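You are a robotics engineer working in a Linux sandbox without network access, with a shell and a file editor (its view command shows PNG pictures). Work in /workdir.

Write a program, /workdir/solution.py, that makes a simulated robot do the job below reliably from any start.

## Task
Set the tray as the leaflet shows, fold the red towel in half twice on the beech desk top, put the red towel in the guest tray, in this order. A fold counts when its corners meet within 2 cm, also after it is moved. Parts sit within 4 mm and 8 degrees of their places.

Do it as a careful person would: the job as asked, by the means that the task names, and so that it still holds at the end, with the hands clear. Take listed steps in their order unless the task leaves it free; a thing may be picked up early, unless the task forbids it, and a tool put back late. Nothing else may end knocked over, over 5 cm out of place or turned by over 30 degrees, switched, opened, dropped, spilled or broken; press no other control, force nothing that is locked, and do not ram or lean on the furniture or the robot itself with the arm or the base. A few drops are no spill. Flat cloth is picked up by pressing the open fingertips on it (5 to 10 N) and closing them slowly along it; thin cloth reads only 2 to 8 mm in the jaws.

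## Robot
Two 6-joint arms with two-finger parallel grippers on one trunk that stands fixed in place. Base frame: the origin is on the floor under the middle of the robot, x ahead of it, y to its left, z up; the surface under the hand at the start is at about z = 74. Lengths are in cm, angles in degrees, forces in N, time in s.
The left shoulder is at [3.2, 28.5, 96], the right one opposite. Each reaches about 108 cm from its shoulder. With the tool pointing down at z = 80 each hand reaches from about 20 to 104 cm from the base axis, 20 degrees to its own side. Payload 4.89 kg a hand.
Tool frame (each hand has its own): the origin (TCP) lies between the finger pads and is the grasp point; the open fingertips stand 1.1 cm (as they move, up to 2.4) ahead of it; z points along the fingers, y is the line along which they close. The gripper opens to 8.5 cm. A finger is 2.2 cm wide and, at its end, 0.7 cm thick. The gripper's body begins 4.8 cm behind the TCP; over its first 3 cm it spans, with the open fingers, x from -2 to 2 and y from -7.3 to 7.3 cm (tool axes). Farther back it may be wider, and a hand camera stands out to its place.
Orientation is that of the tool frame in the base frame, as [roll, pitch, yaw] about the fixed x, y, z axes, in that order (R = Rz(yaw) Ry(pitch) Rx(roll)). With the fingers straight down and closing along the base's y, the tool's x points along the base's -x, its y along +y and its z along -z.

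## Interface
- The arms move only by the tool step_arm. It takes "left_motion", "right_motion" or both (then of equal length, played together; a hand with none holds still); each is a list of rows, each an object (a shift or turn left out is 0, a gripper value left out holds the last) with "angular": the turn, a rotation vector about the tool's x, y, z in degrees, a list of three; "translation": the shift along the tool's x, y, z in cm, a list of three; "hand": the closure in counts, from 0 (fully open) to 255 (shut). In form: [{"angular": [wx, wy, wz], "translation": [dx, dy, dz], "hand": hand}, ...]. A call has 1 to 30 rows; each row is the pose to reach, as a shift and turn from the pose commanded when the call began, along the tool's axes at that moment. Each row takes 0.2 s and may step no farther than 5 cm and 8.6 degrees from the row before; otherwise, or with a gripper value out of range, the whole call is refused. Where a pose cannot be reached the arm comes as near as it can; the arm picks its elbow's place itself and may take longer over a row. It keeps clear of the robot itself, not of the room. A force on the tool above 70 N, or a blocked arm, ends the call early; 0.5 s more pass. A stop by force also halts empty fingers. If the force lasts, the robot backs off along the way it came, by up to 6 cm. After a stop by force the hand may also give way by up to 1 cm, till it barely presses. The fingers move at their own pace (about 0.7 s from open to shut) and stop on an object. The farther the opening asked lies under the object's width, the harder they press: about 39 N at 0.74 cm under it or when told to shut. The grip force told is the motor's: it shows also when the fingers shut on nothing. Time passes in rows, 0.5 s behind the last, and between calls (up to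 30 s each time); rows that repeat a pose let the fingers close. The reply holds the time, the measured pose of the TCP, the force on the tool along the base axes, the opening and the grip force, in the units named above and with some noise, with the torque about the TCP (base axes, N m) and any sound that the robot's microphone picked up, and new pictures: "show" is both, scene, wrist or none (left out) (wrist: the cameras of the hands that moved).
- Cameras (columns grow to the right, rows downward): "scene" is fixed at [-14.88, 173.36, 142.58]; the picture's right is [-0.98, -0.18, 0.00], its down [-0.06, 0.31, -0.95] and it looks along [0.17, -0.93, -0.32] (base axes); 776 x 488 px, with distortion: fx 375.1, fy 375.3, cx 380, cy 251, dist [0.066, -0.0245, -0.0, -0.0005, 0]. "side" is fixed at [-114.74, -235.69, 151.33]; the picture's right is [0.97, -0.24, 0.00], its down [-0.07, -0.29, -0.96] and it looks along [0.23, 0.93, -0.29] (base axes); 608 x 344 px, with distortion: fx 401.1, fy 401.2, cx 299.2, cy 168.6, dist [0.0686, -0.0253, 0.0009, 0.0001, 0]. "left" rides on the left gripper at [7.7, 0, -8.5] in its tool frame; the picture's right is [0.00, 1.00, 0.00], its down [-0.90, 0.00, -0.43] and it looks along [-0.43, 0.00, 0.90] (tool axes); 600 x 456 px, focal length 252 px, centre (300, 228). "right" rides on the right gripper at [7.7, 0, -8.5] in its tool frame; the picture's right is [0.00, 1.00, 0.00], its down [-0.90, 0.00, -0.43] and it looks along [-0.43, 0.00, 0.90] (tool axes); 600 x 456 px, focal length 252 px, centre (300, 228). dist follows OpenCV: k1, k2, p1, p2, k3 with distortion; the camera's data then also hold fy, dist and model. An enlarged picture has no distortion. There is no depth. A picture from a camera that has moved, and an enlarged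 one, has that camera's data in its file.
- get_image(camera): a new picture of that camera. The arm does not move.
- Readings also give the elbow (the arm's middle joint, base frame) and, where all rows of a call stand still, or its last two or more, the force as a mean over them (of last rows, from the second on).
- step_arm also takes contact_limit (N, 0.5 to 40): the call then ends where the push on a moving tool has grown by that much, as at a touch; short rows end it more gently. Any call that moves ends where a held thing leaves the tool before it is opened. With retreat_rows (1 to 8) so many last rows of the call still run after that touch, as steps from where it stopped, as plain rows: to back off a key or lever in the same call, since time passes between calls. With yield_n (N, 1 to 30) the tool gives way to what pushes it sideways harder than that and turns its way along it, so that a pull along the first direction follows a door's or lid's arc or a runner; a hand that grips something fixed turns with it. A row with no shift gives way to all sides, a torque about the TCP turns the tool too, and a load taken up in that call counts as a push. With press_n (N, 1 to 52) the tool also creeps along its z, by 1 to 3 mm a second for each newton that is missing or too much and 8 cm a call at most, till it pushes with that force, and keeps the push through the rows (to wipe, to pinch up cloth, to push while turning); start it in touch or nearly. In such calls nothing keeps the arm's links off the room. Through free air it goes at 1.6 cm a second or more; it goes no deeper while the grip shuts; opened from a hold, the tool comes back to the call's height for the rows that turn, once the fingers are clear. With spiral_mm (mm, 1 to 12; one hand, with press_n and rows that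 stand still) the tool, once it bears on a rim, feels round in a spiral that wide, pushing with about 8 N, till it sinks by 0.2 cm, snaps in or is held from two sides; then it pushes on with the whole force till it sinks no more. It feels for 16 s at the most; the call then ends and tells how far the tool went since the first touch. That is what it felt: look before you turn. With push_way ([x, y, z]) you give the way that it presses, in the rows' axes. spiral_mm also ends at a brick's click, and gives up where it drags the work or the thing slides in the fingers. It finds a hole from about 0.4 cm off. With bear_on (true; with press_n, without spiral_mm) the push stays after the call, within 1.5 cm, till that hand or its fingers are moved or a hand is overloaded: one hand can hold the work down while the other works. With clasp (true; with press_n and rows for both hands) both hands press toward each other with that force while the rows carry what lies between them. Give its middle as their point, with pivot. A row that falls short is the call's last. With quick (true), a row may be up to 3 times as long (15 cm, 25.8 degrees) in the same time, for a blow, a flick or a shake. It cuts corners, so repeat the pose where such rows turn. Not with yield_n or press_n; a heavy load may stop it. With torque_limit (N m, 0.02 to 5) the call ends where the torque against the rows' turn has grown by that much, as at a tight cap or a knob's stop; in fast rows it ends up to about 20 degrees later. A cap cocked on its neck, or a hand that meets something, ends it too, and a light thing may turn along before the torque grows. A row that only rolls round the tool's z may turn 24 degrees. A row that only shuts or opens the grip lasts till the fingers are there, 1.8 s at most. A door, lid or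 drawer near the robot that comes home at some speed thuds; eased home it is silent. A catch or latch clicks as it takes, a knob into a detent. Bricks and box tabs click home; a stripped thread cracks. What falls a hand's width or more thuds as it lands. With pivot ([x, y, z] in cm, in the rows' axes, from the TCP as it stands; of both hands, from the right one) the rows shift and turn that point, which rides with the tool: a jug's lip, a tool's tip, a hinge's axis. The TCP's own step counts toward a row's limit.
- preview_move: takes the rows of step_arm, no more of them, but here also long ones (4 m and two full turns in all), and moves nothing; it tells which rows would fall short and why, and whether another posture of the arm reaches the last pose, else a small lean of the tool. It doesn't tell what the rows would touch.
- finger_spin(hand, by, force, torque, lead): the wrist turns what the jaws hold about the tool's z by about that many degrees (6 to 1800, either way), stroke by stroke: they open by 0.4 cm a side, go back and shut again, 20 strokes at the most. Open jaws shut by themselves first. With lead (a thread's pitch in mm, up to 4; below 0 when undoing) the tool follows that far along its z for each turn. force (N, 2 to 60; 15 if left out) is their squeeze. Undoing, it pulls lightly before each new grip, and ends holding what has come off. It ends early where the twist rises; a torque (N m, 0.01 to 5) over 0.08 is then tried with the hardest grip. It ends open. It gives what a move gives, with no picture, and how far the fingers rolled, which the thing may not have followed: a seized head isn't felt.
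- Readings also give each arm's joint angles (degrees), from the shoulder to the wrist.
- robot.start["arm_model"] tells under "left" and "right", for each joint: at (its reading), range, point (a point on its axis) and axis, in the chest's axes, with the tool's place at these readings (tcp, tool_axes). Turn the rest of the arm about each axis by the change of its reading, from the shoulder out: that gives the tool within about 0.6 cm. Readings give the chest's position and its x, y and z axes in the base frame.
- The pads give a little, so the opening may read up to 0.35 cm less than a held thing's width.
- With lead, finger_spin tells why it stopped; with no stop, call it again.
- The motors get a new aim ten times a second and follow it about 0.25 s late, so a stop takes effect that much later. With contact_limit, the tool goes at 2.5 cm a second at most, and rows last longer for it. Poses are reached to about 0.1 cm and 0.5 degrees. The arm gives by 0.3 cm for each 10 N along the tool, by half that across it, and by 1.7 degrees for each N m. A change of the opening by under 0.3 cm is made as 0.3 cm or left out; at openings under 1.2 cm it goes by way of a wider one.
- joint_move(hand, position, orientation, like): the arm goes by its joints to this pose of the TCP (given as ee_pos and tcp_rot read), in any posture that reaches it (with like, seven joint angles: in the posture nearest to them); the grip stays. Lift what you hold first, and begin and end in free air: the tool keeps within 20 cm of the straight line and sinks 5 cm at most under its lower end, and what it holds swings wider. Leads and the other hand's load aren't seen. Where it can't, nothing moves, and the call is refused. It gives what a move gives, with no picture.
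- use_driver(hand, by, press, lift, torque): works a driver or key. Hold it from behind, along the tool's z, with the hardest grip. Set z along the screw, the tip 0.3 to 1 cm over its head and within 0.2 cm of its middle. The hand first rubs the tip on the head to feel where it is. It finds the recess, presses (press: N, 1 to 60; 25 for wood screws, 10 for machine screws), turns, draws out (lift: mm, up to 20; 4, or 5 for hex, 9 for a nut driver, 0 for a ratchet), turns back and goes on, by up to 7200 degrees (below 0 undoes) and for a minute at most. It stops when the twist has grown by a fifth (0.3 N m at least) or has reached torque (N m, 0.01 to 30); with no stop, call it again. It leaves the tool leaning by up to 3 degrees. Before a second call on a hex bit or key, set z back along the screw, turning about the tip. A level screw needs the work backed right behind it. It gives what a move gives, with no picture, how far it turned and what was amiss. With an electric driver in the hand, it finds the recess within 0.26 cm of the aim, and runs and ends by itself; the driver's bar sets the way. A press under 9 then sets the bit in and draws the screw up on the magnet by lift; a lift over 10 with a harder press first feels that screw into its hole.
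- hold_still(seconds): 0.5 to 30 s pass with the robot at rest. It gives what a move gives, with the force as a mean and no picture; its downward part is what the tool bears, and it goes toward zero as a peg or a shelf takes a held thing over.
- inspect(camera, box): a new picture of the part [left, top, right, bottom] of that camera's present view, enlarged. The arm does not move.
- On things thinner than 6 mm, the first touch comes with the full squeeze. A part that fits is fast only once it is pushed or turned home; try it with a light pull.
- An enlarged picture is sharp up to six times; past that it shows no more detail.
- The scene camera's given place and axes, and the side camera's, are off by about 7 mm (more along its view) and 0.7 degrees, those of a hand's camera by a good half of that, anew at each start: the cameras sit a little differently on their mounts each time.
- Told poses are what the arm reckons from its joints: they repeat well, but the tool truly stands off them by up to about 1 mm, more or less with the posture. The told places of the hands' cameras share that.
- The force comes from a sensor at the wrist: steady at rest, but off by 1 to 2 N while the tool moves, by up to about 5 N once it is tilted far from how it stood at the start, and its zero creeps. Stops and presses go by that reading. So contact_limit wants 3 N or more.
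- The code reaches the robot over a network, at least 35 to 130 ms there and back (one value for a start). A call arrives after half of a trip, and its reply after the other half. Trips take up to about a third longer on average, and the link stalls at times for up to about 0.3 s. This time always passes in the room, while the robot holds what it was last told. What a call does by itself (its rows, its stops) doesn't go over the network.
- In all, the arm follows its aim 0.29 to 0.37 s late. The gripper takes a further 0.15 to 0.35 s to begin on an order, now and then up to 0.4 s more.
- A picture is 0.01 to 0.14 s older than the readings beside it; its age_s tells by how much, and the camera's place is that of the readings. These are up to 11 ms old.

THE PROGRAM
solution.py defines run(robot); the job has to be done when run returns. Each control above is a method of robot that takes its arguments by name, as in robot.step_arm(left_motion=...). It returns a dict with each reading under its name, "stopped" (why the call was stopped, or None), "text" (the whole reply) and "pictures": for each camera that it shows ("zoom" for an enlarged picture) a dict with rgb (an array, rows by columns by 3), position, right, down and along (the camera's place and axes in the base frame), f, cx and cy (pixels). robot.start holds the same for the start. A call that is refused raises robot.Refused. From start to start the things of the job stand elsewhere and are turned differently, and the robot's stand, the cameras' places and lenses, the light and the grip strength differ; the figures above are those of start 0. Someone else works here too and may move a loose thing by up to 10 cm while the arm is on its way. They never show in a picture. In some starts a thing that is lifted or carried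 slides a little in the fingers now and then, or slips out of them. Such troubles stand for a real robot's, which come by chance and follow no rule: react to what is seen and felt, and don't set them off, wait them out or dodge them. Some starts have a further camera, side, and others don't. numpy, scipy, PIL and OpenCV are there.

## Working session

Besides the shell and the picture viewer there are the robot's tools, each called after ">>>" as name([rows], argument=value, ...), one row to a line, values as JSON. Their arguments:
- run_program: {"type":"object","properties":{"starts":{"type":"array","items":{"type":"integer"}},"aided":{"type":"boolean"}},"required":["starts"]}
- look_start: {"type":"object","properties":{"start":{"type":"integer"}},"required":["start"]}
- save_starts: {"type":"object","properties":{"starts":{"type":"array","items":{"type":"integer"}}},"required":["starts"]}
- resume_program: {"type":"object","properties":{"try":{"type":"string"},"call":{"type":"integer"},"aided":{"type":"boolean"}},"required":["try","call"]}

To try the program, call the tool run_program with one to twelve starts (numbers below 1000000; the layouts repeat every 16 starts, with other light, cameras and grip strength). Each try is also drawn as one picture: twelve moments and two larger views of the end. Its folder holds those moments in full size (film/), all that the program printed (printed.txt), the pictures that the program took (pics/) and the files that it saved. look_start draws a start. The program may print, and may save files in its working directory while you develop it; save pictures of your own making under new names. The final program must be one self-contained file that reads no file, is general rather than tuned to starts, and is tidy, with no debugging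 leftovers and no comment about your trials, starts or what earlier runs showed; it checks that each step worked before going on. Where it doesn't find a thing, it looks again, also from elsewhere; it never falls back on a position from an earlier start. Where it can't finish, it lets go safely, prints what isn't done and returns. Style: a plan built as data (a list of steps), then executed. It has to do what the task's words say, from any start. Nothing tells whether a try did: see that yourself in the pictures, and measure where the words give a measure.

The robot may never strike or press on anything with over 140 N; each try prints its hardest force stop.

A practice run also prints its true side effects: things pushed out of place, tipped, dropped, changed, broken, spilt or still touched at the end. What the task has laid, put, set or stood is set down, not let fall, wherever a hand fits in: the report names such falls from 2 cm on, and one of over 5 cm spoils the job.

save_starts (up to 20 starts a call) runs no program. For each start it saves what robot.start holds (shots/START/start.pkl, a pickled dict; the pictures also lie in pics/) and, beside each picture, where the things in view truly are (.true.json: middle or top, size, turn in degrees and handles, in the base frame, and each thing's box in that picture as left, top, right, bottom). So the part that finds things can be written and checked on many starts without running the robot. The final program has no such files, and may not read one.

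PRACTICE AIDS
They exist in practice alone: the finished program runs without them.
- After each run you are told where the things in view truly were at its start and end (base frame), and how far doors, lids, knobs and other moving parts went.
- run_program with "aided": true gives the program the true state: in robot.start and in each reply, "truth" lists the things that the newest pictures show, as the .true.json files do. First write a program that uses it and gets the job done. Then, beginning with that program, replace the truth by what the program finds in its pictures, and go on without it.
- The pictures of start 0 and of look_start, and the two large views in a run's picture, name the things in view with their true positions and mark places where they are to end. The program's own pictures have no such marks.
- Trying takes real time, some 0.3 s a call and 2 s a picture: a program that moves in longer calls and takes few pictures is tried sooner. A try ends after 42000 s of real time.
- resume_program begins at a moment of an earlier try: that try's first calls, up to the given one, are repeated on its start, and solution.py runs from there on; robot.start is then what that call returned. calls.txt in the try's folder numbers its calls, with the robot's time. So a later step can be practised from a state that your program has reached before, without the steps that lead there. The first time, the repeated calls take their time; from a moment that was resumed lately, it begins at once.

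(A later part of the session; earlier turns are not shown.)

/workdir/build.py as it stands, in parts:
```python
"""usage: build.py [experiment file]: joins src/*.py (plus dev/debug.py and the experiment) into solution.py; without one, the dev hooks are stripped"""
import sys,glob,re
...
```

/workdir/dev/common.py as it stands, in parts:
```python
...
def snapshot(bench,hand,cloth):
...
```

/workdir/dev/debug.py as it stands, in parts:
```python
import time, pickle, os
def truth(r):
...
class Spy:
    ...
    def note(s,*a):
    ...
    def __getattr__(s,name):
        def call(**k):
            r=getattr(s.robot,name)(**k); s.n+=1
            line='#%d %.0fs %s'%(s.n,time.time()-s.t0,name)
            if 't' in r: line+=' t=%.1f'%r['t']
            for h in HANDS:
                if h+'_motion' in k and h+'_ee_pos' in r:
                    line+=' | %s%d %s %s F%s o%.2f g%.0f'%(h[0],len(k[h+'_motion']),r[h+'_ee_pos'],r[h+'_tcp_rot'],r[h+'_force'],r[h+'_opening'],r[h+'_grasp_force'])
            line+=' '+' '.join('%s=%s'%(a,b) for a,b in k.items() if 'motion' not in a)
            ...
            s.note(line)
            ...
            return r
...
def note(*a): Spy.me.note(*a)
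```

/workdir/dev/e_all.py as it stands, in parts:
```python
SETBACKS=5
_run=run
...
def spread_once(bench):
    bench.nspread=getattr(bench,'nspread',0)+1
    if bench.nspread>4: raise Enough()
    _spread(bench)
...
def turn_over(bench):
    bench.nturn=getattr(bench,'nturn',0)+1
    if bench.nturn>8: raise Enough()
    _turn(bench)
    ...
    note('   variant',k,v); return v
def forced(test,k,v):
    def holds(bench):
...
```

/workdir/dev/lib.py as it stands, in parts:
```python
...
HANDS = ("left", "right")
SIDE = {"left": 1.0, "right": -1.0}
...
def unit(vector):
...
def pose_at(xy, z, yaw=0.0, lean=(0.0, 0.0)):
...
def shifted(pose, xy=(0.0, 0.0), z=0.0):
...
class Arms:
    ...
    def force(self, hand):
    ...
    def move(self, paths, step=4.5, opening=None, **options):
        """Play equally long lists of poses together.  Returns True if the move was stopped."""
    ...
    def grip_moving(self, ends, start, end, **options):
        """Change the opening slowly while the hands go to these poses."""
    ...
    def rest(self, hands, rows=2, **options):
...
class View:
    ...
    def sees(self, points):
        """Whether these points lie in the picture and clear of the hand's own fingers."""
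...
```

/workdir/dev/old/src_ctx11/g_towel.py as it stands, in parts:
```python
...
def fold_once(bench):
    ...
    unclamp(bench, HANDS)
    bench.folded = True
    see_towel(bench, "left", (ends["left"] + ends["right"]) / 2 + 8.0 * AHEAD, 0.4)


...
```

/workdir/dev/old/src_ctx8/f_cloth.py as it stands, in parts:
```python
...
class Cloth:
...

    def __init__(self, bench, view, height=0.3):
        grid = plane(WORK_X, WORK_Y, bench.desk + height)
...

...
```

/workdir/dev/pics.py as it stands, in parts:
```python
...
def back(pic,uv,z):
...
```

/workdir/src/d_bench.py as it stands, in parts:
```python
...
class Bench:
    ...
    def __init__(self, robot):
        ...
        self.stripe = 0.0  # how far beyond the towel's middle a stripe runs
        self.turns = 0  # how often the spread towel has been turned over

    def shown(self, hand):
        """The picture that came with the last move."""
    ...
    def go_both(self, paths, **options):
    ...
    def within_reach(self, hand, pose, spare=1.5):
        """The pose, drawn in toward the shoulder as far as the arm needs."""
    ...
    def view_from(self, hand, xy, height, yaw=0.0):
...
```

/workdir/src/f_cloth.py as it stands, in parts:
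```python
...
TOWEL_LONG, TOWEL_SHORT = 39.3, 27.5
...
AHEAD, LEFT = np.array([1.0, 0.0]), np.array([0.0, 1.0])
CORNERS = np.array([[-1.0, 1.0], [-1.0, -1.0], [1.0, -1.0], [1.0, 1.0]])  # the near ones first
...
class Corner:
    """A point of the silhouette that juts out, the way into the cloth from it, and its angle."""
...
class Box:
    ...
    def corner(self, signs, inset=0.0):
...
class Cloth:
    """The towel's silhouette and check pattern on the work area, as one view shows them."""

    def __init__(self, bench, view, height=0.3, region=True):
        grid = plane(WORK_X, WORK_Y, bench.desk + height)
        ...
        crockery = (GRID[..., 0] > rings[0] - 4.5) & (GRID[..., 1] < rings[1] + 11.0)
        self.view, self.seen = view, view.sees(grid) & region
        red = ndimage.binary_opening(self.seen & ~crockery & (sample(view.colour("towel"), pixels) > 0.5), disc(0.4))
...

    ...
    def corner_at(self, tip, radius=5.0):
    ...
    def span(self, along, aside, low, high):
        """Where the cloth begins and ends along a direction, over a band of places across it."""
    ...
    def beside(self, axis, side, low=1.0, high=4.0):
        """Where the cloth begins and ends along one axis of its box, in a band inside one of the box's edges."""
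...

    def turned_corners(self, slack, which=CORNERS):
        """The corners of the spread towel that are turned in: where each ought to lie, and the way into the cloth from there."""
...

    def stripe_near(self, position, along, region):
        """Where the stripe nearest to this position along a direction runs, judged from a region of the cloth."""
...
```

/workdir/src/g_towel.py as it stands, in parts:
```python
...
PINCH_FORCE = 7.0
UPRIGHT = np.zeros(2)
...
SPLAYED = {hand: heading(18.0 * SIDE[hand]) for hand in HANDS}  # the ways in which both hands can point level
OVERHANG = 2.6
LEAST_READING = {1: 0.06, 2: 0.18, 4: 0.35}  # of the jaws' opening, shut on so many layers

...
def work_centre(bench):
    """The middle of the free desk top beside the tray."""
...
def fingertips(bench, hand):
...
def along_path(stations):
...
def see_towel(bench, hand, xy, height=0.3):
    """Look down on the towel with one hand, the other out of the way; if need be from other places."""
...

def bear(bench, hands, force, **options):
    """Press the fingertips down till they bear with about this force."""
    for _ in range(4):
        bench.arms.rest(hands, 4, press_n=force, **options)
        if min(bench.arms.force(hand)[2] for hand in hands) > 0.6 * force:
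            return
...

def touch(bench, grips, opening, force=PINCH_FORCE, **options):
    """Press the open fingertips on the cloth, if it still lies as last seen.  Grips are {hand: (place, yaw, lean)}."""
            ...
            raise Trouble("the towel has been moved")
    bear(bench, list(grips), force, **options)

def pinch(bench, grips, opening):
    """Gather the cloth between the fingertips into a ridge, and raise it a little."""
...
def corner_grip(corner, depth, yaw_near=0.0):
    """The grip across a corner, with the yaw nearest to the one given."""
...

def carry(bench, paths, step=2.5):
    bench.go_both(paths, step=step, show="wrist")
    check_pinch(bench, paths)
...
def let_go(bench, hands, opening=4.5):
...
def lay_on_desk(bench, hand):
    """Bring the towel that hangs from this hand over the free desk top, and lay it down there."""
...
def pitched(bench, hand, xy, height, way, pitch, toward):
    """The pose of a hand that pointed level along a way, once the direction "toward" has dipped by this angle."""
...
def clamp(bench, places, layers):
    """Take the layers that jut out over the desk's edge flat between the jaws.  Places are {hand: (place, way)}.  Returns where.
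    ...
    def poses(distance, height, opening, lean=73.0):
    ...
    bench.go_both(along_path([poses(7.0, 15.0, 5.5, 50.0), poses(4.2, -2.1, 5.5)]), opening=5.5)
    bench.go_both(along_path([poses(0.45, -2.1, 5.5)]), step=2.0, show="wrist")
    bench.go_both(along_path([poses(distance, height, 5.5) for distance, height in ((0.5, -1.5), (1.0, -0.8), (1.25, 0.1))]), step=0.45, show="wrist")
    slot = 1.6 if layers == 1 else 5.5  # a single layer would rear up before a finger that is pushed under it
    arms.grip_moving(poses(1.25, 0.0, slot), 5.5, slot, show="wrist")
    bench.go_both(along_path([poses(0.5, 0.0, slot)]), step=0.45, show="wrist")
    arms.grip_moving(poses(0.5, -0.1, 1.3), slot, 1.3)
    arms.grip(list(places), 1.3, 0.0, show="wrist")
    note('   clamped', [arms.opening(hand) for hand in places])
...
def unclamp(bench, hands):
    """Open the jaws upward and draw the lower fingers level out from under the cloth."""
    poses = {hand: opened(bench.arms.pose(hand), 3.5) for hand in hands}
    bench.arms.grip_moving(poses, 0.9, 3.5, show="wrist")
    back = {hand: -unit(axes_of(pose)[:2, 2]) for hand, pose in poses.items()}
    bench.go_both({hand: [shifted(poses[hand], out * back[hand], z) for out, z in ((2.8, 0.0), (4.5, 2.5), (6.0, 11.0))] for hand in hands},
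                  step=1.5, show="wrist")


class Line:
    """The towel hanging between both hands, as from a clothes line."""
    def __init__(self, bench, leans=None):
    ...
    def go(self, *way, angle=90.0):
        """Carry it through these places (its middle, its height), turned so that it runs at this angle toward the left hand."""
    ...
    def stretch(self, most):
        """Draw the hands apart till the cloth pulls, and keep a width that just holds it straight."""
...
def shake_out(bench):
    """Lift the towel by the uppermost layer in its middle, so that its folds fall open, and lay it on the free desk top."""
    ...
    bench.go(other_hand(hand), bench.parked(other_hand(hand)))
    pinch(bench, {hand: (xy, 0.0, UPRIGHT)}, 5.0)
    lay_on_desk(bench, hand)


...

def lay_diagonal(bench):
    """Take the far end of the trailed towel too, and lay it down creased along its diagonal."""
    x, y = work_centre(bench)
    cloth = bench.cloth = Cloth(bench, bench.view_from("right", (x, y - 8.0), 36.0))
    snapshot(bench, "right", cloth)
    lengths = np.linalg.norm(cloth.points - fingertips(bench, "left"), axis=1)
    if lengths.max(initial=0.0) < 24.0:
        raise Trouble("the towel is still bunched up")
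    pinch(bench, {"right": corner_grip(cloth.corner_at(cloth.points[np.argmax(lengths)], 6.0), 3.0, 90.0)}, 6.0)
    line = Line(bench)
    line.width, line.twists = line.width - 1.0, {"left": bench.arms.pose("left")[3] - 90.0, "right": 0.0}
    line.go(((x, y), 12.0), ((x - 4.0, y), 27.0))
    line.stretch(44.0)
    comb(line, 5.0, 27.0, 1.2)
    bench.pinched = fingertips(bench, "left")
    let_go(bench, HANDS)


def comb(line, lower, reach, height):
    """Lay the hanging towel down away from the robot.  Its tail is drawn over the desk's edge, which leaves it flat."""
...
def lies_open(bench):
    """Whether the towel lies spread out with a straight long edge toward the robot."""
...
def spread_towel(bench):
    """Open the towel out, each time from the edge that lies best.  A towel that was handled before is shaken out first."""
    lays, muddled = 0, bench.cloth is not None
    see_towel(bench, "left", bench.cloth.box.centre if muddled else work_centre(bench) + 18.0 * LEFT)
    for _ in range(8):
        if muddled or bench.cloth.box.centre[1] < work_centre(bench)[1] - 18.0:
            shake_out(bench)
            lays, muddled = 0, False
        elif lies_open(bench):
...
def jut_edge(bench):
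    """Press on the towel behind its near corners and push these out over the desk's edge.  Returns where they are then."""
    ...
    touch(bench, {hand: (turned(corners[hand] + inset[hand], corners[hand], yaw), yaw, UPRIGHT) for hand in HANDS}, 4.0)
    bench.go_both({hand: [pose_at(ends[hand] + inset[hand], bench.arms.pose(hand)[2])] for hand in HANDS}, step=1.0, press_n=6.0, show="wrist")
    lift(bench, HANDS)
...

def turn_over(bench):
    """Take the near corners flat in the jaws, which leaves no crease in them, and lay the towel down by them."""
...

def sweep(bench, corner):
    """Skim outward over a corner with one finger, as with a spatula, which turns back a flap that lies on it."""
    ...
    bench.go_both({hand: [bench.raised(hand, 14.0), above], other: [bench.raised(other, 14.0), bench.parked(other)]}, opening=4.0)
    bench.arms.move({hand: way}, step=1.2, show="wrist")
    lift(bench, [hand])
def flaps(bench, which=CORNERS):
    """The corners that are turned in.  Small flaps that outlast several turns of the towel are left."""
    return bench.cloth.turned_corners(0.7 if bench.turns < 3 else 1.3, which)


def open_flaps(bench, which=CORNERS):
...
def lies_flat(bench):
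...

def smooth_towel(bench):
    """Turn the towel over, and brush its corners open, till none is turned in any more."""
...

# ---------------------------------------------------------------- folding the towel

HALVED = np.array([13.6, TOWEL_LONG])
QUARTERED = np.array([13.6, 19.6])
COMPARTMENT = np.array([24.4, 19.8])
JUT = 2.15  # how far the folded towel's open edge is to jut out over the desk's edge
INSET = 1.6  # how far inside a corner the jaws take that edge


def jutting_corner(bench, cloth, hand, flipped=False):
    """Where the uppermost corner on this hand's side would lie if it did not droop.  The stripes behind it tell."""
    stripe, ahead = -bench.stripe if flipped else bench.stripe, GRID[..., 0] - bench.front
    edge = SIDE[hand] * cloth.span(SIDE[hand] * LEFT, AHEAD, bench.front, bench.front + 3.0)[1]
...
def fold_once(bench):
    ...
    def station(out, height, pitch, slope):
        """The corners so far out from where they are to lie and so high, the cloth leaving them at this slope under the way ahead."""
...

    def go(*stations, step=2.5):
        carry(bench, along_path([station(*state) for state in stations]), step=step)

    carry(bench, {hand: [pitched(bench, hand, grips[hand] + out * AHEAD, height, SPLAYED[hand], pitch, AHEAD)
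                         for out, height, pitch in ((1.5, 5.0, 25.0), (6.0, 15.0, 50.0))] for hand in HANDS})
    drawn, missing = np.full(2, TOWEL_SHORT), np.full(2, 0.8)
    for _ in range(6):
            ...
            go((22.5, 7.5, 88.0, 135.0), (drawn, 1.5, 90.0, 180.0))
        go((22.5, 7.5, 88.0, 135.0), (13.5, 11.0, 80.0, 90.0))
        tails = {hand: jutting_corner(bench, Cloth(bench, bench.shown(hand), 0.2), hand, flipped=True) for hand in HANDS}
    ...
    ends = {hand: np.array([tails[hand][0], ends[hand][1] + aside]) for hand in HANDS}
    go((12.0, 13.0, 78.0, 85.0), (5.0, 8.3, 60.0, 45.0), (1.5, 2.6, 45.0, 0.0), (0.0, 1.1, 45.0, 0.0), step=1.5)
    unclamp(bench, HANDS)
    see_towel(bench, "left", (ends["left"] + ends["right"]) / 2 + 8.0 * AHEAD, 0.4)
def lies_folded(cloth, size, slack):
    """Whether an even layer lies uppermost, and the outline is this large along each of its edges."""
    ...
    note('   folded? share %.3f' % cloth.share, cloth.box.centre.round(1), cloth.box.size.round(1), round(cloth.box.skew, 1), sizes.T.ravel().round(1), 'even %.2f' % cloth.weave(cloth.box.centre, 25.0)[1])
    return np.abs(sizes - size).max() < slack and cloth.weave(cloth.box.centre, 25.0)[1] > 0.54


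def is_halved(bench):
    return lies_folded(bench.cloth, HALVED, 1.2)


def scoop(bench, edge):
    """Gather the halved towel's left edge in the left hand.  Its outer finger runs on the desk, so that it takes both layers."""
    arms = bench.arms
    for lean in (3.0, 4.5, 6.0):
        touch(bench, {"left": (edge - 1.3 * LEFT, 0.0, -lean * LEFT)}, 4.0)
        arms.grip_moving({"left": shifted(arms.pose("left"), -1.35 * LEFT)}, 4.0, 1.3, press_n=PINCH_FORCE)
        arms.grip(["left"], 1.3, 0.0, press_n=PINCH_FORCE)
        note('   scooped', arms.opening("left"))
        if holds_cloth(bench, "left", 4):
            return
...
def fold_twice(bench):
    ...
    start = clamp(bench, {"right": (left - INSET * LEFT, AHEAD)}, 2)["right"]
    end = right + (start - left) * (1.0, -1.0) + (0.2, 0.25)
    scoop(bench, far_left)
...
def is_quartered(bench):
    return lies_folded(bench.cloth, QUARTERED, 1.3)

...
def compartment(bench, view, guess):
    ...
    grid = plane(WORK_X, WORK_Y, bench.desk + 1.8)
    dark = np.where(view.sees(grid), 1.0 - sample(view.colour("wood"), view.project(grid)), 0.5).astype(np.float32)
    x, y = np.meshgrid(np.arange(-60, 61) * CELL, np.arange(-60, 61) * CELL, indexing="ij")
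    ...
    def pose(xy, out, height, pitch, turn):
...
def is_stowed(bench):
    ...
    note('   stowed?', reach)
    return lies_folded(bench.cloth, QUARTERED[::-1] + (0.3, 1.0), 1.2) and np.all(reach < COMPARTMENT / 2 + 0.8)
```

```bash
cd /workdir; sed -n 150,312p src/c_vision.py; cat dev/mock.py
```

```text
    if near is not None:
        score[np.linalg.norm(grid[..., :2] - near[:2], axis=-1) > within] = -1.0
    for other in taken:
        score[np.linalg.norm(grid[..., :2] - other[:2], axis=-1) < 4.4] = -1.0
    best = np.unravel_index(np.argmax(score), score.shape)
    return np.append(grid[best][:2], foot), float(score[best])


def spot_all(shapes, views, foot, taken=()):
    """Find look-alike shapes together, each at a place of its own: {shape: (foot, score)}."""
    def in_order(order):
        found = {}
        for shape in order:
            found[shape] = spot(shape, views, foot, taken=[*taken, *(place for place, _ in found.values())])
        return found

    return max(map(in_order, itertools.permutations(shapes)), key=lambda f: sum(score for _, score in f.values()))


def posed(points, state):
    """Points of a shape in the base frame.  Its state is its foot and its tilt, five numbers."""
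    return state[:3] + points @ swing(state[3:]).T


def circles(radii_and_heights, count):
    angle = np.linspace(0.0, 2 * np.pi, count, endpoint=False)
    radial = np.stack([np.cos(angle), np.sin(angle), 0 * angle], axis=-1)
    return np.vstack([radius * radial + height * UP for radius, height in radii_and_heights])


def outline(shape, view, state):
    """Points of the shape that show as edges, with their pixels and the edges' normals there."""
    points = circles(shape.edges, 48)
    if shape.profile:
        skin = circles(shape.profile, 180)
        outermost = np.argmax(view.project(posed(skin, state)) @ circles([(1.0, 0.0)], 64)[:, :2].T, axis=0)
        points = np.vstack([points, skin[outermost]])
    pixels = view.project(posed(points, state))
    along = view.project(posed(points + 0.02 * np.cross(UP, points), state)) - pixels
    normals = np.stack([along[:, 1], -along[:, 0]], axis=-1)
    return points, pixels, normals / np.linalg.norm(normals, axis=1, keepdims=True)


def snap(shape, view, state, changes):
    """Among these changes of the state, the one that lays the outline best on the picture's edges."""
    points, _, normals = outline(shape, view, state)
    placed = posed(points, state)
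    seen = view.sees(placed)
    if seen.sum() < 8:
        return changes[0] * 0.0
    placed, normals = placed[seen], normals[seen]
    turns = np.radians(changes[:, [4, 3, 3]] * [1.0, -1.0, 0.0])
    pixels = view.project(placed + changes[:, None, :3] + np.cross(turns[:, None], placed - state[:3]))
    contrast = np.linalg.norm(sample(view.tone, pixels + normals) - sample(view.tone, pixels - normals), axis=-1)
    cost = 0.02 * np.linalg.norm(changes[:, :3], axis=1) + 0.002 * np.linalg.norm(changes[:, 3:], axis=1)
    return changes[np.argmax(np.sqrt(np.minimum(contrast, 0.6)).mean(axis=1) - cost)]


def trace(shape, view, state):
    """The picture's edges next to the outline (points on the shape, pixels, normals), and its size."""
    points, pixels, normals = outline(shape, view, state)
    reach = np.clip(0.16 * view.focal / np.linalg.norm(state[:3] + shape.height * UP - view.eye), 1.8, 4.0)
    steps = np.linspace(-reach, reach, 17)
    line = pixels[:, None] + steps[None, :, None] * normals[:, None]
    half = 0.7 * normals[:, None]
    contrast = np.linalg.norm(sample(view.tone, line + half) - sample(view.tone, line - half), axis=-1)
    peak = contrast.argmax(axis=1)
    keep = view.sees(posed(points, state)) & (peak > 0) & (peak < len(steps) - 1) & (contrast.max(axis=1) > 0.04)
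    return (points[keep], line[np.arange(len(peak)), peak][keep], normals[keep]), len(points)


def misfit(view, traced, state):
    points, pixels, normals = traced
    return np.sum((view.project(posed(points, state)) - pixels) * normals, axis=1)


def upright(foot):
    return np.append(foot, [0.0, 0.0])


def measure(shape, view, state, reach=0.8, ways=LEVEL):
    """Fit the shape to one picture: its new state, and the share of its outline that agrees.

    It is sought along the given ways of changing the state, and then fitted along these and level.
    """
    ticks = np.linspace(-reach, reach, 2 * int(round(reach / (0.05 * len(ways)))) + 1)
    start, free = state, np.vstack([LEVEL, ways[np.any(ways[:, 2:], axis=1)]])
    state = state + snap(shape, view, state, np.array(list(itertools.product(ticks, repeat=len(ways)))) @ ways)
    for _ in range(3):
        traced, count = trace(shape, view, state)
        if len(traced[0]) < 12:
            return start, 0.0

        def errors(values):
            changed = state + values @ free
            return np.append(misfit(view, traced, changed), (changed - start)[2:] * [2.0, 0.2, 0.2])

        state = state + optimize.least_squares(errors, np.zeros(len(free)), loss="cauchy", f_scale=0.5).x @ free
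    return state, np.sum(np.abs(misfit(view, traced, state)) < 0.9) / count


def skin(shape):
    return circles(shape.profile + shape.edges, 36)


def resting(shape, xy, floor, tilt):
    """The state of the shape as it rests with this tilt, the middle of its belt over this place."""
    turn = swing(tilt)
    lowest = np.min(skin(shape) @ turn[2]) if np.any(tilt) else 0.0
    return np.array([*(xy - shape.belt * turn[:2, 2]), floor - lowest, *tilt])


def plainness(shape, view, image, state, shifts):
    """For each level shift of the shape, how plainly its silhouette shows in the view's image of tone and colour."""
    hull = cv2.convexHull(view.project(posed(skin(shape), state)).astype(np.float32))[:, 0]
    hull = np.vstack([hull, hull[0]])
    lengths = np.append(0.0, np.cumsum(np.linalg.norm(np.diff(hull, axis=0), axis=1)))
    pixels = np.stack([np.interp(np.linspace(0.0, lengths[-1], 64, endpoint=False), lengths, column) for column in hull.T], axis=-1)
    along = np.roll(pixels, -1, axis=0) - np.roll(pixels, 1, axis=0)
    outward = 2.0 * along[:, ::-1] * [1.0, -1.0] / np.linalg.norm(along, axis=1, keepdims=True)
    belt = posed(shape.belt * UP, state)
    pixels = pixels + (view.project(belt + np.pad(shifts, ((0, 0), (0, 1)))) - view.project(belt))[:, None]
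    step = sample(image, pixels - outward) - sample(image, pixels + outward)
    return np.mean(np.sqrt(np.minimum(np.linalg.norm(step[..., :3], axis=-1), 0.6)) + step[..., 3], axis=1)


def how_it_lies(shape, views, guess):
    """The state of a part near this place, upright or tipped over, and how plainly the views show it so."""
    images = {view: np.dstack([view.tone, view.colour(shape.colour)]).astype(np.float32) for view in views}

    def best_near(xy, tilt, reach):
        shifts, state = plane(*[np.linspace(-reach, reach, 21)] * 2, 0.0)[..., :2].reshape(-1, 2), resting(shape, xy, guess[2], tilt)
        scores = np.mean([plainness(shape, view, image, state, shifts) for view, image in images.items()], axis=0)
        return scores.max(), xy + shifts[scores.argmax()], tilt

    tilts = [np.zeros(2)] + [tilt * heading(way) for tilt in shape.rests for way in range(0, 360 if tilt < 180.0 else 1, 10)]
    score, xy, tilt = max((best_near(*best_near(guess[:2], tilt, 3.0)[1:], 0.6) for tilt in tilts), key=lambda fit: fit[0])
    return resting(shape, xy, guess[2], tilt), float(score)


def calibrate(views, places):
    """Adjust the cameras' mounts and the places of the shapes till all views agree."""
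    cameras = list(dict.fromkeys(view.camera for view in views))
    shapes = list(places)
    for reach in (1.2, 0.3):
        sightings = []
        for view, shape in itertools.product(views, shapes):
            state, share = measure(shape, view, upright(places[shape]), reach)
            if share > 0.4:
                sightings.append((view, shape, trace(shape, view, state)[0]))
        start = np.array([places[shape][:2] for shape in shapes])

        def errors(values):
            mounts, shifts = values[:6 * len(cameras)].reshape(-1, 6), values[6 * len(cameras):].reshape(-1, 2)
            for camera, mount in zip(cameras, mounts):
                camera.mount = mount.copy()
            for shape, xy in zip(shapes, start + shifts):
                places[shape] = np.append(xy, places[shape][2])
            fits = [misfit(view, traced, upright(places[shape])) for view, shape, traced in sightings]
            return np.concatenate(fits + [(mounts * [3.0, 3.0, 1.2, 3.0, 3.0, 3.0]).ravel(), 0.1 * shifts.ravel()])

        values = np.concatenate([camera.mount for camera in cameras] + [0.0 * start.ravel()])
        errors(optimize.least_squares(errors, values, loss="soft_l1", f_scale=0.7).x)
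"""kinematic mock: flat synthetic pictures, checks rows and reach"""
import sys,os,pickle,numpy as np,cv2
from scipy.spatial.transform import Rotation as R
FRONT=float(sys.argv[1]); TY=float(sys.argv[2])
os.makedirs('/tmp/m_start%s'%sys.argv[3],exist_ok=True); os.chdir('/tmp/m_start%s'%sys.argv[3]); open('log.txt','w')
sys.path.insert(0,'/workdir'); import solution as S
sys.path.insert(0,'/workdir/dev'); from ik import Arm
IK={h:Arm(h) for h in S.HANDS}; POSES=[]
K=8; xs=np.arange(30,130,1/K); ys=np.arange(-90,90,1/K); X,Y=np.meshgrid(xs,ys,indexing='ij')
def draw(polys):
    im=np.zeros(X.shape+(3,),np.uint8); im[:]=(190,140,85); im[X<FRONT]=(90,88,85); im[(abs(X-FRONT-22.3)<18.5)&(abs(Y-TY)<10.5)]=(45,45,45)
    for P,ang in polys:
        m=np.zeros(X.shape,np.uint8); cv2.fillPoly(m,[np.int32([((p[1]+90)*K,(p[0]-30)*K) for p in P])],1)
        c,s=np.cos(np.radians(ang)),np.sin(np.radians(ang)); w=((X*c+Y*s)%4.4<1)|((Y*c-X*s)%4.4<1)
        im[(m>0)&~w]=(150,40,32); im[(m>0)&w]=(175,125,105)
    return im
def box(c,a,b,t=0):
    u,v=S.heading(t),S.heading(t+90); return [(tuple(np.array(c)+i*a/2*u+j*b/2*v)) for i,j in((1,1),(1,-1),(-1,-1),(-1,1))],t
F=FRONT; Yc=max(TY+36.5,6); OV=float(sys.argv[4]) if len(sys.argv)>4 else 3.1

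IM={k:draw(s) for k,s in dict(start=[([(F+32,36),(F+14,42),(F+8,18),(F+18,14)],20)],
 trail=[([(F+17,Yc+27),(F+8,Yc+2),(F+16,Yc-16),(F+26,Yc+4)],30)],
 diag=[([(F+8,Yc+23.7),(F+8,Yc-23.7),(F+30.3,Yc-8)],-35),([(F+8,Yc+23.7),(F+8,Yc-23.7),(F+30.3,Yc+8)],35)],
 flat=[box((F+17,Yc),27.5,39.3)], jut=[box((F-2.5+13.75,Yc),27.5,39.3)], half=[box((F-2.5+6.8,max(Yc,10.5)),13.6,39.3,0.5)], quart=[box((F-2.6+6.75,max(Yc,10.5)-10),13.5,19.6)], tray=[box((F+16.7,TY),19.6,13.5)]).items()}
def after(name,stage,before=False):
    f=getattr(S,name)
    def g(*a,**k):
        st=stage() if callable(stage) else stage
        if before: rob.next=st
        r=f(*a,**k)
        if not before: rob.stage=st
        return r
    setattr(S,name,g)
after('trail','trail'); after('lay_diagonal','diag'); after('lay_flat','flat')
after('unclamp',lambda:{'jut':'half','half':'quart'}.get(rob.stage,'tray'))
_fo=S.fold_once; _je=S.jut_edge
def fo(b):
    def je(b):
        r=_je(b); rob.stage='jut'; return r
    S.jut_edge=je; _fo(b); S.jut_edge=_je
S.fold_once=fo
S.variant=lambda n,k=0:4
_jc=S.jutting_corner
S.jutting_corner=lambda b,c,h,flipped=False:np.array([F-2.15,max(Yc,10.5)+S.SIDE[h]*19.6]) if flipped else _jc(b,c,h)
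S.Cloth.stripe_near=lambda s,p,a,r:p
_see=S.see_towel
def see(*a,**k):
    if rob.next: rob.stage,rob.next=rob.next,None
    return _see(*a,**k)
S.see_towel=see
class Robot:
    Refused=ValueError
    def __init__(s):
        s.start=pickle.load(open('/workdir/shots/0/start.pkl','rb')); s.t=0; s.stage='start'; s.next=None; s.F={}
        s.p={h:np.array(s.start[h+'_ee_pos'],float) for h in S.HANDS}; s.R={h:R.from_euler('xyz',s.start[h+'_tcp_rot'],degrees=True).as_matrix() for h in S.HANDS}; s.o=dict.fromkeys(S.HANDS,8.5); s.worst={}
    def pic(s,h):
        A=s.R[h]; eye=s.p[h]+A@[7.7,0,-8.5]; ax=[A@np.array(v) for v in([0,1,0],[-.903,0,-.43],[-.43,0,.903])]
        u,v=np.meshgrid((np.arange(600)-299.5)/252,(np.arange(456)-227.5)/252); d=u[...,None]*ax[0]+v[...,None]*ax[1]+ax[2]
        P=eye+d*((74-eye[2])/np.minimum(d[...,2:],-.01))
        return dict(rgb=cv2.remap(IM[s.stage],np.float32((P[...,1]+90)*K),np.float32((P[...,0]-30)*K),1,borderMode=cv2.BORDER_REPLICATE),position=eye,right=ax[0],down=ax[1],along=ax[2],f=252,cx=300,cy=228)
    def reply(s,hs=()):
        r=dict(t=round(s.t,1),stopped=None,text='',pictures={h:s.pic(h) for h in hs})
        for h in S.HANDS: r.update({h+'_ee_pos':s.p[h].round(2).tolist(),h+'_tcp_rot':R.from_matrix(s.R[h]).as_euler('xyz',degrees=True).round(1).tolist(),h+'_force':[0,0,s.F.get(h,0)],h+'_opening':max(s.o[h],.4),h+'_grasp_force':0})
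        return r
    def inspect(s,**k): return s.reply()
    def get_image(s,camera): return s.reply([camera])
    def step_arm(s,show=None,**k):
        hs=[h for h in S.HANDS if h+'_motion' in k]; adv=False
        for h in hs:
            rows=k[h+'_motion'][:2 if 'contact_limit' in k else 99]; assert 1<=len(rows)<=30; p0,R0=s.p[h],s.R[h]; was=s.o[h]; worst=(99,)
            for r in rows:
                p=p0+R0@r['translation']; A=R0@R.from_rotvec(r['angular'],degrees=True).as_matrix()
                assert np.linalg.norm(p-s.p[h])<5 and np.degrees(R.from_matrix(s.R[h].T@A).magnitude())<8.6,(p-s.p[h])
                s.p[h],s.R[h]=p,A
                a=IK[h]; a.solve(p,A); worst=min(worst,(round(a.margin.min() if a.err<0.3 else -99,1),int(a.margin.argmin()),p.round(1).tolist()))
                if 'hand' in r: s.o[h]=8.5*(1-r['hand']/255)
                lean=S.unit(A[:2,2])*np.degrees(np.arccos(min(1,-A[2,2]))); yaw=S.bearing((S.swing(lean).T@A@S.TOOL_DOWN)[:,0])
                sp=s.arms.spare_reach(h,S.pose_at(p,p[2],yaw,lean))
                if sp<0.4 or abs(yaw)>140: print('  !!',h,p.round(1),round(yaw),lean.round(),round(sp,1),'stage',s.stage)
            if worst[0]<5: print('  joint',h,worst,S.Spy.me.n+1,s.stage)
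            s.F[h]=k.get('press_n',0)
            if 'press_n' in k: s.p[h][2]=74+S.tip_length(s.o[h])
            adv|=was<.5 and s.o[h]>2
        d=np.linalg.norm(s.p['left']-s.p['right']); POSES.append((S.Spy.me.n+1,{h:(s.p[h].copy(),s.R[h].copy(),s.o[h]) for h in S.HANDS}))
        if d<10: print('  close',round(d,1),s.p['left'].round(),s.p['right'].round(),s.stage)
        s.t+=.2*len(rows)+.7
        return dict(s.reply(hs if show else ()),stopped='touch' if 'contact_limit' in k else None)
rob=Robot(); spy=S.Spy(rob); b=S.Bench(spy); rob.arms=b.arms; b.overview(); b.front=FRONT
b.places={x:np.array([FRONT+34.8,TY+(-4.5 if x not in(S.POT,S.SMALL_RING) else 4.9),74.5]) for x in S.PARTS+S.RINGS}
for st in S.PLAN[5:]:
    S.note('STEP',st.name); getattr(S,st.action.__name__.replace("spread_once","spread_towel"))(b); print(st.name,st.holds(b),round(rob.t))
S.free_hands(b)
b.cloth.box.centre=np.array([F+17,Yc])
for s in S.CORNERS: S.sweep(b,S.Corner(np.array([F+17,Yc])+s*(13.8,19.7),-S.unit(s),90)); print(s,POSES[-2][1]['left' if s[1]>0 else 'right'][1][:,2].round(2))

pickle.dump(POSES,open('/workdir/dev/poses_%s.pkl'%sys.argv[3],'wb'))
```

```bash
cd /workdir; python - <<'E'
import re
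p='src/g_towel.py'; s=open(p).read()
def rep(a,b,n=1):
    global s
    assert s.count(a)==n,(a,s.count(a)); s=s.replace(a,b)
rep('''def carry(bench, paths, step=2.5):
    bench.go_both(paths, step=step, show="wrist")''','''def carry(bench, paths, step=2.5, **options):
    bench.go_both(paths, step=step, **options)''')
rep('''poses(0.45, -2.1, 5.5)]), step=2.0, show="wrist")''','''poses(0.45, -2.1, 5.5)]), step=2.0)''')
rep('''    bench.go_both(along_path([poses(distance, height, 5.5) for distance, height in ((0.5, -1.5), (1.0, -0.8), (1.25, 0.1))]), step=0.45, show="wrist")
''','''    bench.go_both(along_path([poses(*place, 5.5) for place in ((0.5, -1.5), (1.0, -0.8), (1.25, 0.1))]), step=0.45)
''')
rep('''5.5, slot, show="wrist")''','5.5, slot)')
rep('''slot)]), step=0.45, show="wrist")''','slot)]), step=0.45)')
rep('''1.3, 0.0, show="wrist")''','1.3, 0.0)')
rep('''0.9, 3.5, show="wrist")''','0.9, 3.5)')
rep('''    bench.go_both({hand: [shifted(poses[hand], out * back[hand], z) for out, z in ((2.8, 0.0), (4.5, 2.5), (6.0, 11.0))] for hand in hands},
                  step=1.5, show="wrist")''','''    way = ((2.8, 0.0), (4.5, 2.5), (6.0, 11.0))
    bench.go_both({hand: [shifted(poses[hand], out * back[hand], z) for out, z in way] for hand in hands}, step=1.5)''')
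rep('''step=1.0, press_n=6.0, show="wrist")''','step=1.0, press_n=6.0)')
rep('''arms.move({hand: way}, step=1.2, show="wrist")''','arms.move({hand: way}, step=1.2)')
rep('''step=1.5, show="wrist")
    unclamp(bench, ["right"])''','''step=1.5)
    unclamp(bench, ["right"])''')
rep('''def touch(bench, grips, opening, force=PINCH_FORCE, **options):''','def touch(bench, grips, opening):')
rep('''    bear(bench, list(grips), force, **options)''','    bear(bench, list(grips))')
rep('''def bear(bench, hands, force, **options):
    """Press the fingertips down till they bear with about this force."""
    for _ in range(4):
        bench.arms.rest(hands, 4, press_n=force, **options)
        if min(bench.arms.force(hand)[2] for hand in hands) > 0.6 * force:''','''def bear(bench, hands):
    """Press the fingertips down till they bear on the cloth."""
    for _ in range(4):
        bench.arms.rest(hands, 4, press_n=PINCH_FORCE)
        if min(bench.arms.force(hand)[2] for hand in hands) > 0.6 * PINCH_FORCE:''')
# shaking out only what is folded; a bunched trail is just let go
rep('''    pinch(bench, {hand: (xy, 0.0, UPRIGHT)}, 5.0)
    lay_on_desk(bench, hand)''','''    pinch(bench, {hand: (xy, 0.0, UPRIGHT)}, 5.0)
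    bench.folded = False
    lay_on_desk(bench, hand)''')
a=s.index('def lay_diagonal'); b=s.index('def comb')
s=s[:a]+'''def lay_diagonal(bench):
    """Take the far end of the trailed towel too, unless it is still bunched up, and lay it down creased along its diagonal."""
    x, y = work_centre(bench)
    cloth = bench.cloth = Cloth(bench, bench.view_from("right", (x, y - 8.0), 36.0))
    snapshot(bench, "right", cloth)
    lengths = np.linalg.norm(cloth.points - fingertips(bench, "left"), axis=1)
    if lengths.max(initial=0.0) > 24.0:
        pinch(bench, {"right": corner_grip(cloth.corner_at(cloth.points[np.argmax(lengths)], 6.0), 3.0, 90.0)}, 6.0)
        line = Line(bench)
        line.width, line.twists = line.width - 1.0, {"left": bench.arms.pose("left")[3] - 90.0, "right": 0.0}
        line.go(((x, y), 12.0), ((x - 4.0, y), 27.0))
        line.stretch(44.0)
        comb(line, 5.0, 27.0, 1.2)
    bench.pinched = fingertips(bench, "left")
    let_go(bench, HANDS)


'''+s[b:]
rep('''    """Open the towel out, each time from the edge that lies best.  A towel that was handled before is shaken out first."""
    lays, muddled = 0, bench.cloth is not None
    see_towel(bench, "left", bench.cloth.box.centre if muddled else work_centre(bench) + 18.0 * LEFT)
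    for _ in range(8):
        if muddled or bench.cloth.box.centre[1] < work_centre(bench)[1] - 18.0:
            shake_out(bench)
            lays, muddled = 0, False''','''    """Open the towel out, each time from the edge that lies best.  A towel that was folded amiss is shaken out first."""
    see_towel(bench, "left", work_centre(bench) + (0.0 if bench.cloth else 18.0) * LEFT)
    lays = 0
    for _ in range(8):
        if bench.cloth.box.centre[1] < work_centre(bench)[1] - 18.0 or bench.folded and bench.cloth.share < 0.62:
            shake_out(bench)
            lays = 0''')
a=s.index('def turn_over'); b=s.index('def sweep')
s=s[:a]+'''def raise_edge(bench, grips, *further):
    """Lift the near edge by the clamped corners, the jaws following the cloth's slope."""
    way = ((1.5, 5.0, 25.0), (6.0, 15.0, 50.0), *further)
    carry(bench, {hand: [pitched(bench, hand, grips[hand] + out * AHEAD, height, SPLAYED[hand], pitch, AHEAD) for out, height, pitch in way]
                  for hand in HANDS})


def turn_over(bench):
    """Take the near corners flat in the jaws, which leaves no crease in them, and lay the towel down by them."""
    arms, corners = bench.arms, jut_edge(bench)
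    grips = clamp(bench, {hand: (corners[hand] - INSET * SIDE[hand] * LEFT, SPLAYED[hand]) for hand in HANDS}, 1)
    raise_edge(bench, grips, (8.0, 28.0, 80.0))
    line = Line(bench, {hand: arms.pose(hand)[4:] for hand in HANDS})
    line.height, line.width = 28.0, line.width - 0.5
    line.stretch(line.width + 5.0)
    comb(line, 0.0, 27.5, 0.4)
    arms.grip_moving({hand: shifted(arms.pose(hand), 1.25 * AHEAD, 0.2) for hand in HANDS}, 0.9, 2.5)
    bench.go_both({hand: [bench.within_reach(hand, shifted(arms.pose(hand), 2.2 * AHEAD, z)) for z in (0.0, 8.0)] for hand in HANDS}, step=1.5)
    see_towel(bench, "left", work_centre(bench), 0.2)


'''+s[b:]
rep('''OVERHANG = 2.6
''','''OVERHANG = 2.6  # how far the spread towel's near edge is pushed out over the desk's edge
INSET = 1.6  # how far inside a corner the jaws take that edge
''')
rep('''INSET = 1.6  # how far inside a corner the jaws take that edge


def jutting''','''

def jutting''')
rep('''    return bench.cloth.turned_corners(0.7 if bench.turns < 3 else 1.3, which)
''','''    corners, slack = [bench.cloth.box_corner(signs) for signs in which], 0.7 if bench.turns < 3 else 1.3
    note('      corners', [round(bench.cloth.beyond(corner), 2) for corner in corners])
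    return [corner for corner in corners if bench.cloth.beyond(corner) < -slack]
''')
a=s.index('def smooth_towel'); b=s.index('# ---------------------------------------------------------------- folding')
s=s[:a]+'''def curls_up(bench):
    """Whether a far corner stands up.  Seen from low down, it then reaches out beyond the edges beside it."""
    box = bench.cloth.box
    bench.go("left", pose_at(box.centre - 2.5 * AHEAD, bench.desk + 15.0, 0.0, 35.0 * AHEAD), show="wrist")
    cloth = Cloth(bench, bench.shown("left"), 0.2)
    cloth.box = box
    note('   curls', [round(cloth.beyond(cloth.box_corner(signs)), 2) for signs in CORNERS[2:]])
    return max(cloth.beyond(cloth.box_corner(signs)) for signs in CORNERS[2:]) > 1.5


def smooth_towel(bench):
    """Turn the towel over, and brush its corners open, till none is turned in or stands up any more."""
    open_flaps(bench, CORNERS[:2])
    for _ in range(4):
        turn_over(bench)
        bench.turns += 1
        if lies_open(bench):
            open_flaps(bench)
        if not lies_open(bench) or lies_flat(bench) and not curls_up(bench):
            return


'''+s[b:]
rep('JUT = 2.15 ','JUT = 2.35 ')
rep('''    def go(*stations, step=2.5):
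        carry(bench, along_path([station(*state) for state in stations]), step=step)

    carry(bench, {hand: [pitched(bench, hand, grips[hand] + out * AHEAD, height, SPLAYED[hand], pitch, AHEAD)
                         for out, height, pitch in ((1.5, 5.0, 25.0), (6.0, 15.0, 50.0))] for hand in HANDS})
    drawn, missing = np.full(2, TOWEL_SHORT), np.full(2, 0.8)''','''    def go(*stations, **options):
        carry(bench, along_path([station(*state) for state in stations]), **options)

    raise_edge(bench, grips)
    drawn, missing = np.full(2, TOWEL_SHORT), np.ones(2)''')
rep('''(13.5, 11.0, 80.0, 90.0))''','''(13.5, 11.0, 80.0, 90.0), show="wrist")''')
rep('''    go((12.0, 13.0, 78.0, 85.0)''','''    bench.folded = True
    go((12.0, 13.0, 78.0, 85.0)''')
rep('''def is_halved(bench):
    return lies_folded(bench.cloth, HALVED, 1.2)
''','''def is_halved(bench):
    """Whether the crease runs along the towel's middle, and the open edge juts out far enough for the jaws."""
    cloth = bench.cloth
    if not lies_folded(cloth, HALVED, 1.6):
        return False
    for hand in HANDS:
        x, y = jutting_corner(bench, cloth, hand)
        crease = cloth.span(AHEAD, SIDE[hand] * LEFT, SIDE[hand] * y - 4.5, SIDE[hand] * y - 1.0)[1]
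        note('   half', hand, 'top %.2f jut %.2f' % (crease - x, bench.front - x))
        if abs(crease - x - HALVED[0]) > 0.9 or bench.front - x < 1.2:
            return False
    return True
''')
rep('HALVED = np.array([13.6, TOWEL_LONG])','HALVED = np.array([13.4, TOWEL_LONG])')
rep('QUARTERED = np.array([13.6, 19.6])','QUARTERED = np.array([13.6, 19.6])')
rep('+ (0.2, 0.25)','+ (0.05, 0.25)')
rep('lies_folded(bench.cloth, QUARTERED, 1.3)','lies_folded(bench.cloth, QUARTERED, 1.6)')
rep('''QUARTERED[::-1] + (0.3, 1.0), 1.2)''','''QUARTERED[::-1] + (-0.3, 0.9), 1.9)''')
rep('[1] > 0.54','[1] > 0.52')
open(p,'w').write(s)

p='src/f_cloth.py'; s=open(p).read()
a=s.index('    def turned_corners'); b=s.index('    def stripe_near')
s=s[:a]+'''    def box_corner(self, signs):
        """A corner of the spread towel as it ought to lie, judged from the edges beside it."""
        edges = np.array([self.beside(axis, signs[1 - axis], 3.5, 7.0)[int(signs[axis] > 0)] for axis in (0, 1)])
        return Corner(edges @ self.box.axes, -unit(signs @ self.box.axes), 90.0)

    def beyond(self, corner):
        """How far the silhouette reaches out beyond such a corner."""
        return np.max((corner.tip - self.points) @ corner.inward)

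'''+s[b:]
rep('def __init__(self, bench, view, height=0.3, region=True):','def __init__(self, bench, view, height=0.3):')
rep('view.sees(grid) & region','view.sees(grid)')
open(p,'w').write(s)

p='src/d_bench.py'; s=open(p).read()
rep('''        self.turns = 0  # how often the spread towel has been turned over
''','''        self.turns = 0  # how often the spread towel has been turned over
        self.folded = False  # whether a fold has been laid in it
''')
open(p,'w').write(s)

p='dev/debug.py'; s=open(p).read()
rep('''            r=getattr(s.robot,name)(**k); s.n+=1''','''            if name=='step_arm' and 'show' not in k and getattr(s,'watch',True):
                f=sys._getframe(1); names=[]
                while f: names.append(f.f_code.co_name); f=f.f_back
                if {'fold_once','fold_twice','stow_towel'}&set(names) and {'carry','unclamp','clamp'}&set(names) and 'grip_moving' not in names: k['show']='wrist'
            r=getattr(s.robot,name)(**k); s.n+=1''')
rep('import time, pickle, os','import time, pickle, os, sys')
open(p,'w').write(s)

p='dev/e_all.py'; s=open(p).read()
s=s[:s.index('def forced(')]
rep('SETBACKS=5','SETBACKS=6')
rep('bench.nspread>4','bench.nspread>5')
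rep('bench.nturn>8','bench.nturn>10')
open(p,'w').write(s)
E
grep -n 'show="wrist"' src/g_towel.py; sed -i 's/F-2.15/F-2.35/' dev/mock.py; python build.py dev/e_all.py; python dev/mock.py 57.3 -45 1; python dev/mock.py 62.3 -30.5 2; grep "curls\|half " /tmp/m_start2/log.txt
```

```text
55:                          opening=OPEN, show="wrist")
87:    bench.go_both(along_path([hands_at(bench, grips, height, opening) for height in (12.0, 0.9)]), opening=opening, show="wrist")
419:    bench.go("left", pose_at(box.centre - 2.5 * AHEAD, bench.desk + 15.0, 0.0, 35.0 * AHEAD), show="wrist")
489:        go((22.5, 7.5, 88.0, 135.0), (13.5, 11.0, 80.0, 90.0), show="wrist")
spread the towel out True 78
smooth its corners True 121
fold it in half True 168
fold it in half again True 209
  joint right (np.float64(3.4), 3, [51.7, -9.3, 75.1]) 97 quart
  !! right [58.9 -0.2 98. ] 140 [46. -3.] 33.9 stage quart
  !! right [ 59.3   0.4 100.3] 142 [43. -6.] 31.1 stage quart
lay it in the tray True 244
[-1.  1.] [-0.47  0.47 -0.74]
[-1. -1.] [-0.47 -0.47 -0.74]
[ 1. -1.] [ 0.47 -0.47 -0.74]
[1. 1.] [ 0.47  0.47 -0.74]
spread the towel out True 78
smooth its corners True 121
fold it in half True 168
fold it in half again True 209
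  !! right [63.9 -0.3 97.9] 140 [46. -3.] 30.5 stage quart
  !! right [ 64.3   0.4 100.3] 142 [43. -6.] 27.9 stage quart
lay it in the tray True 242
[-1.  1.] [-0.47  0.47 -0.74]
[-1. -1.] [-0.44 -0.44 -0.79]
[ 1. -1.] [ 0.47 -0.47 -0.74]
[1. 1.] [ 0.47  0.47 -0.74]
   curls [np.float64(-0.0), np.float64(0.0)]
   half left top 13.95 jut 3.25
   half right top 14.20 jut 3.25
STEP fold it in half again
```

```bash
cd /workdir; python - <<'E'
p='src/g_towel.py'; s=open(p).read()
def rep(a,b,n=1):
    global s
    assert s.count(a)==n,(a,s.count(a)); s=s.replace(a,b)
rep('''    lays = 0
    for _ in range(8):
        if bench.cloth.box.centre[1] < work_centre(bench)[1] - 18.0 or bench.folded and bench.cloth.share < 0.62:''','''    lays, bench.folded = 0, bench.folded and bench.cloth.share < 0.62
    for _ in range(8):
        if bench.folded or bench.cloth.box.centre[1] < work_centre(bench)[1] - 18.0:''')
open(p,'w').write(s)
E
python build.py dev/e_all.py; python dev/mock.py 57.3 -45 1 | head -5
```

```text
spread the towel out True 78
smooth its corners True 121
fold it in half True 168
fold it in half again True 209
  joint right (np.float64(3.4), 3, [51.7, -9.3, 75.1]) 97 quart
```

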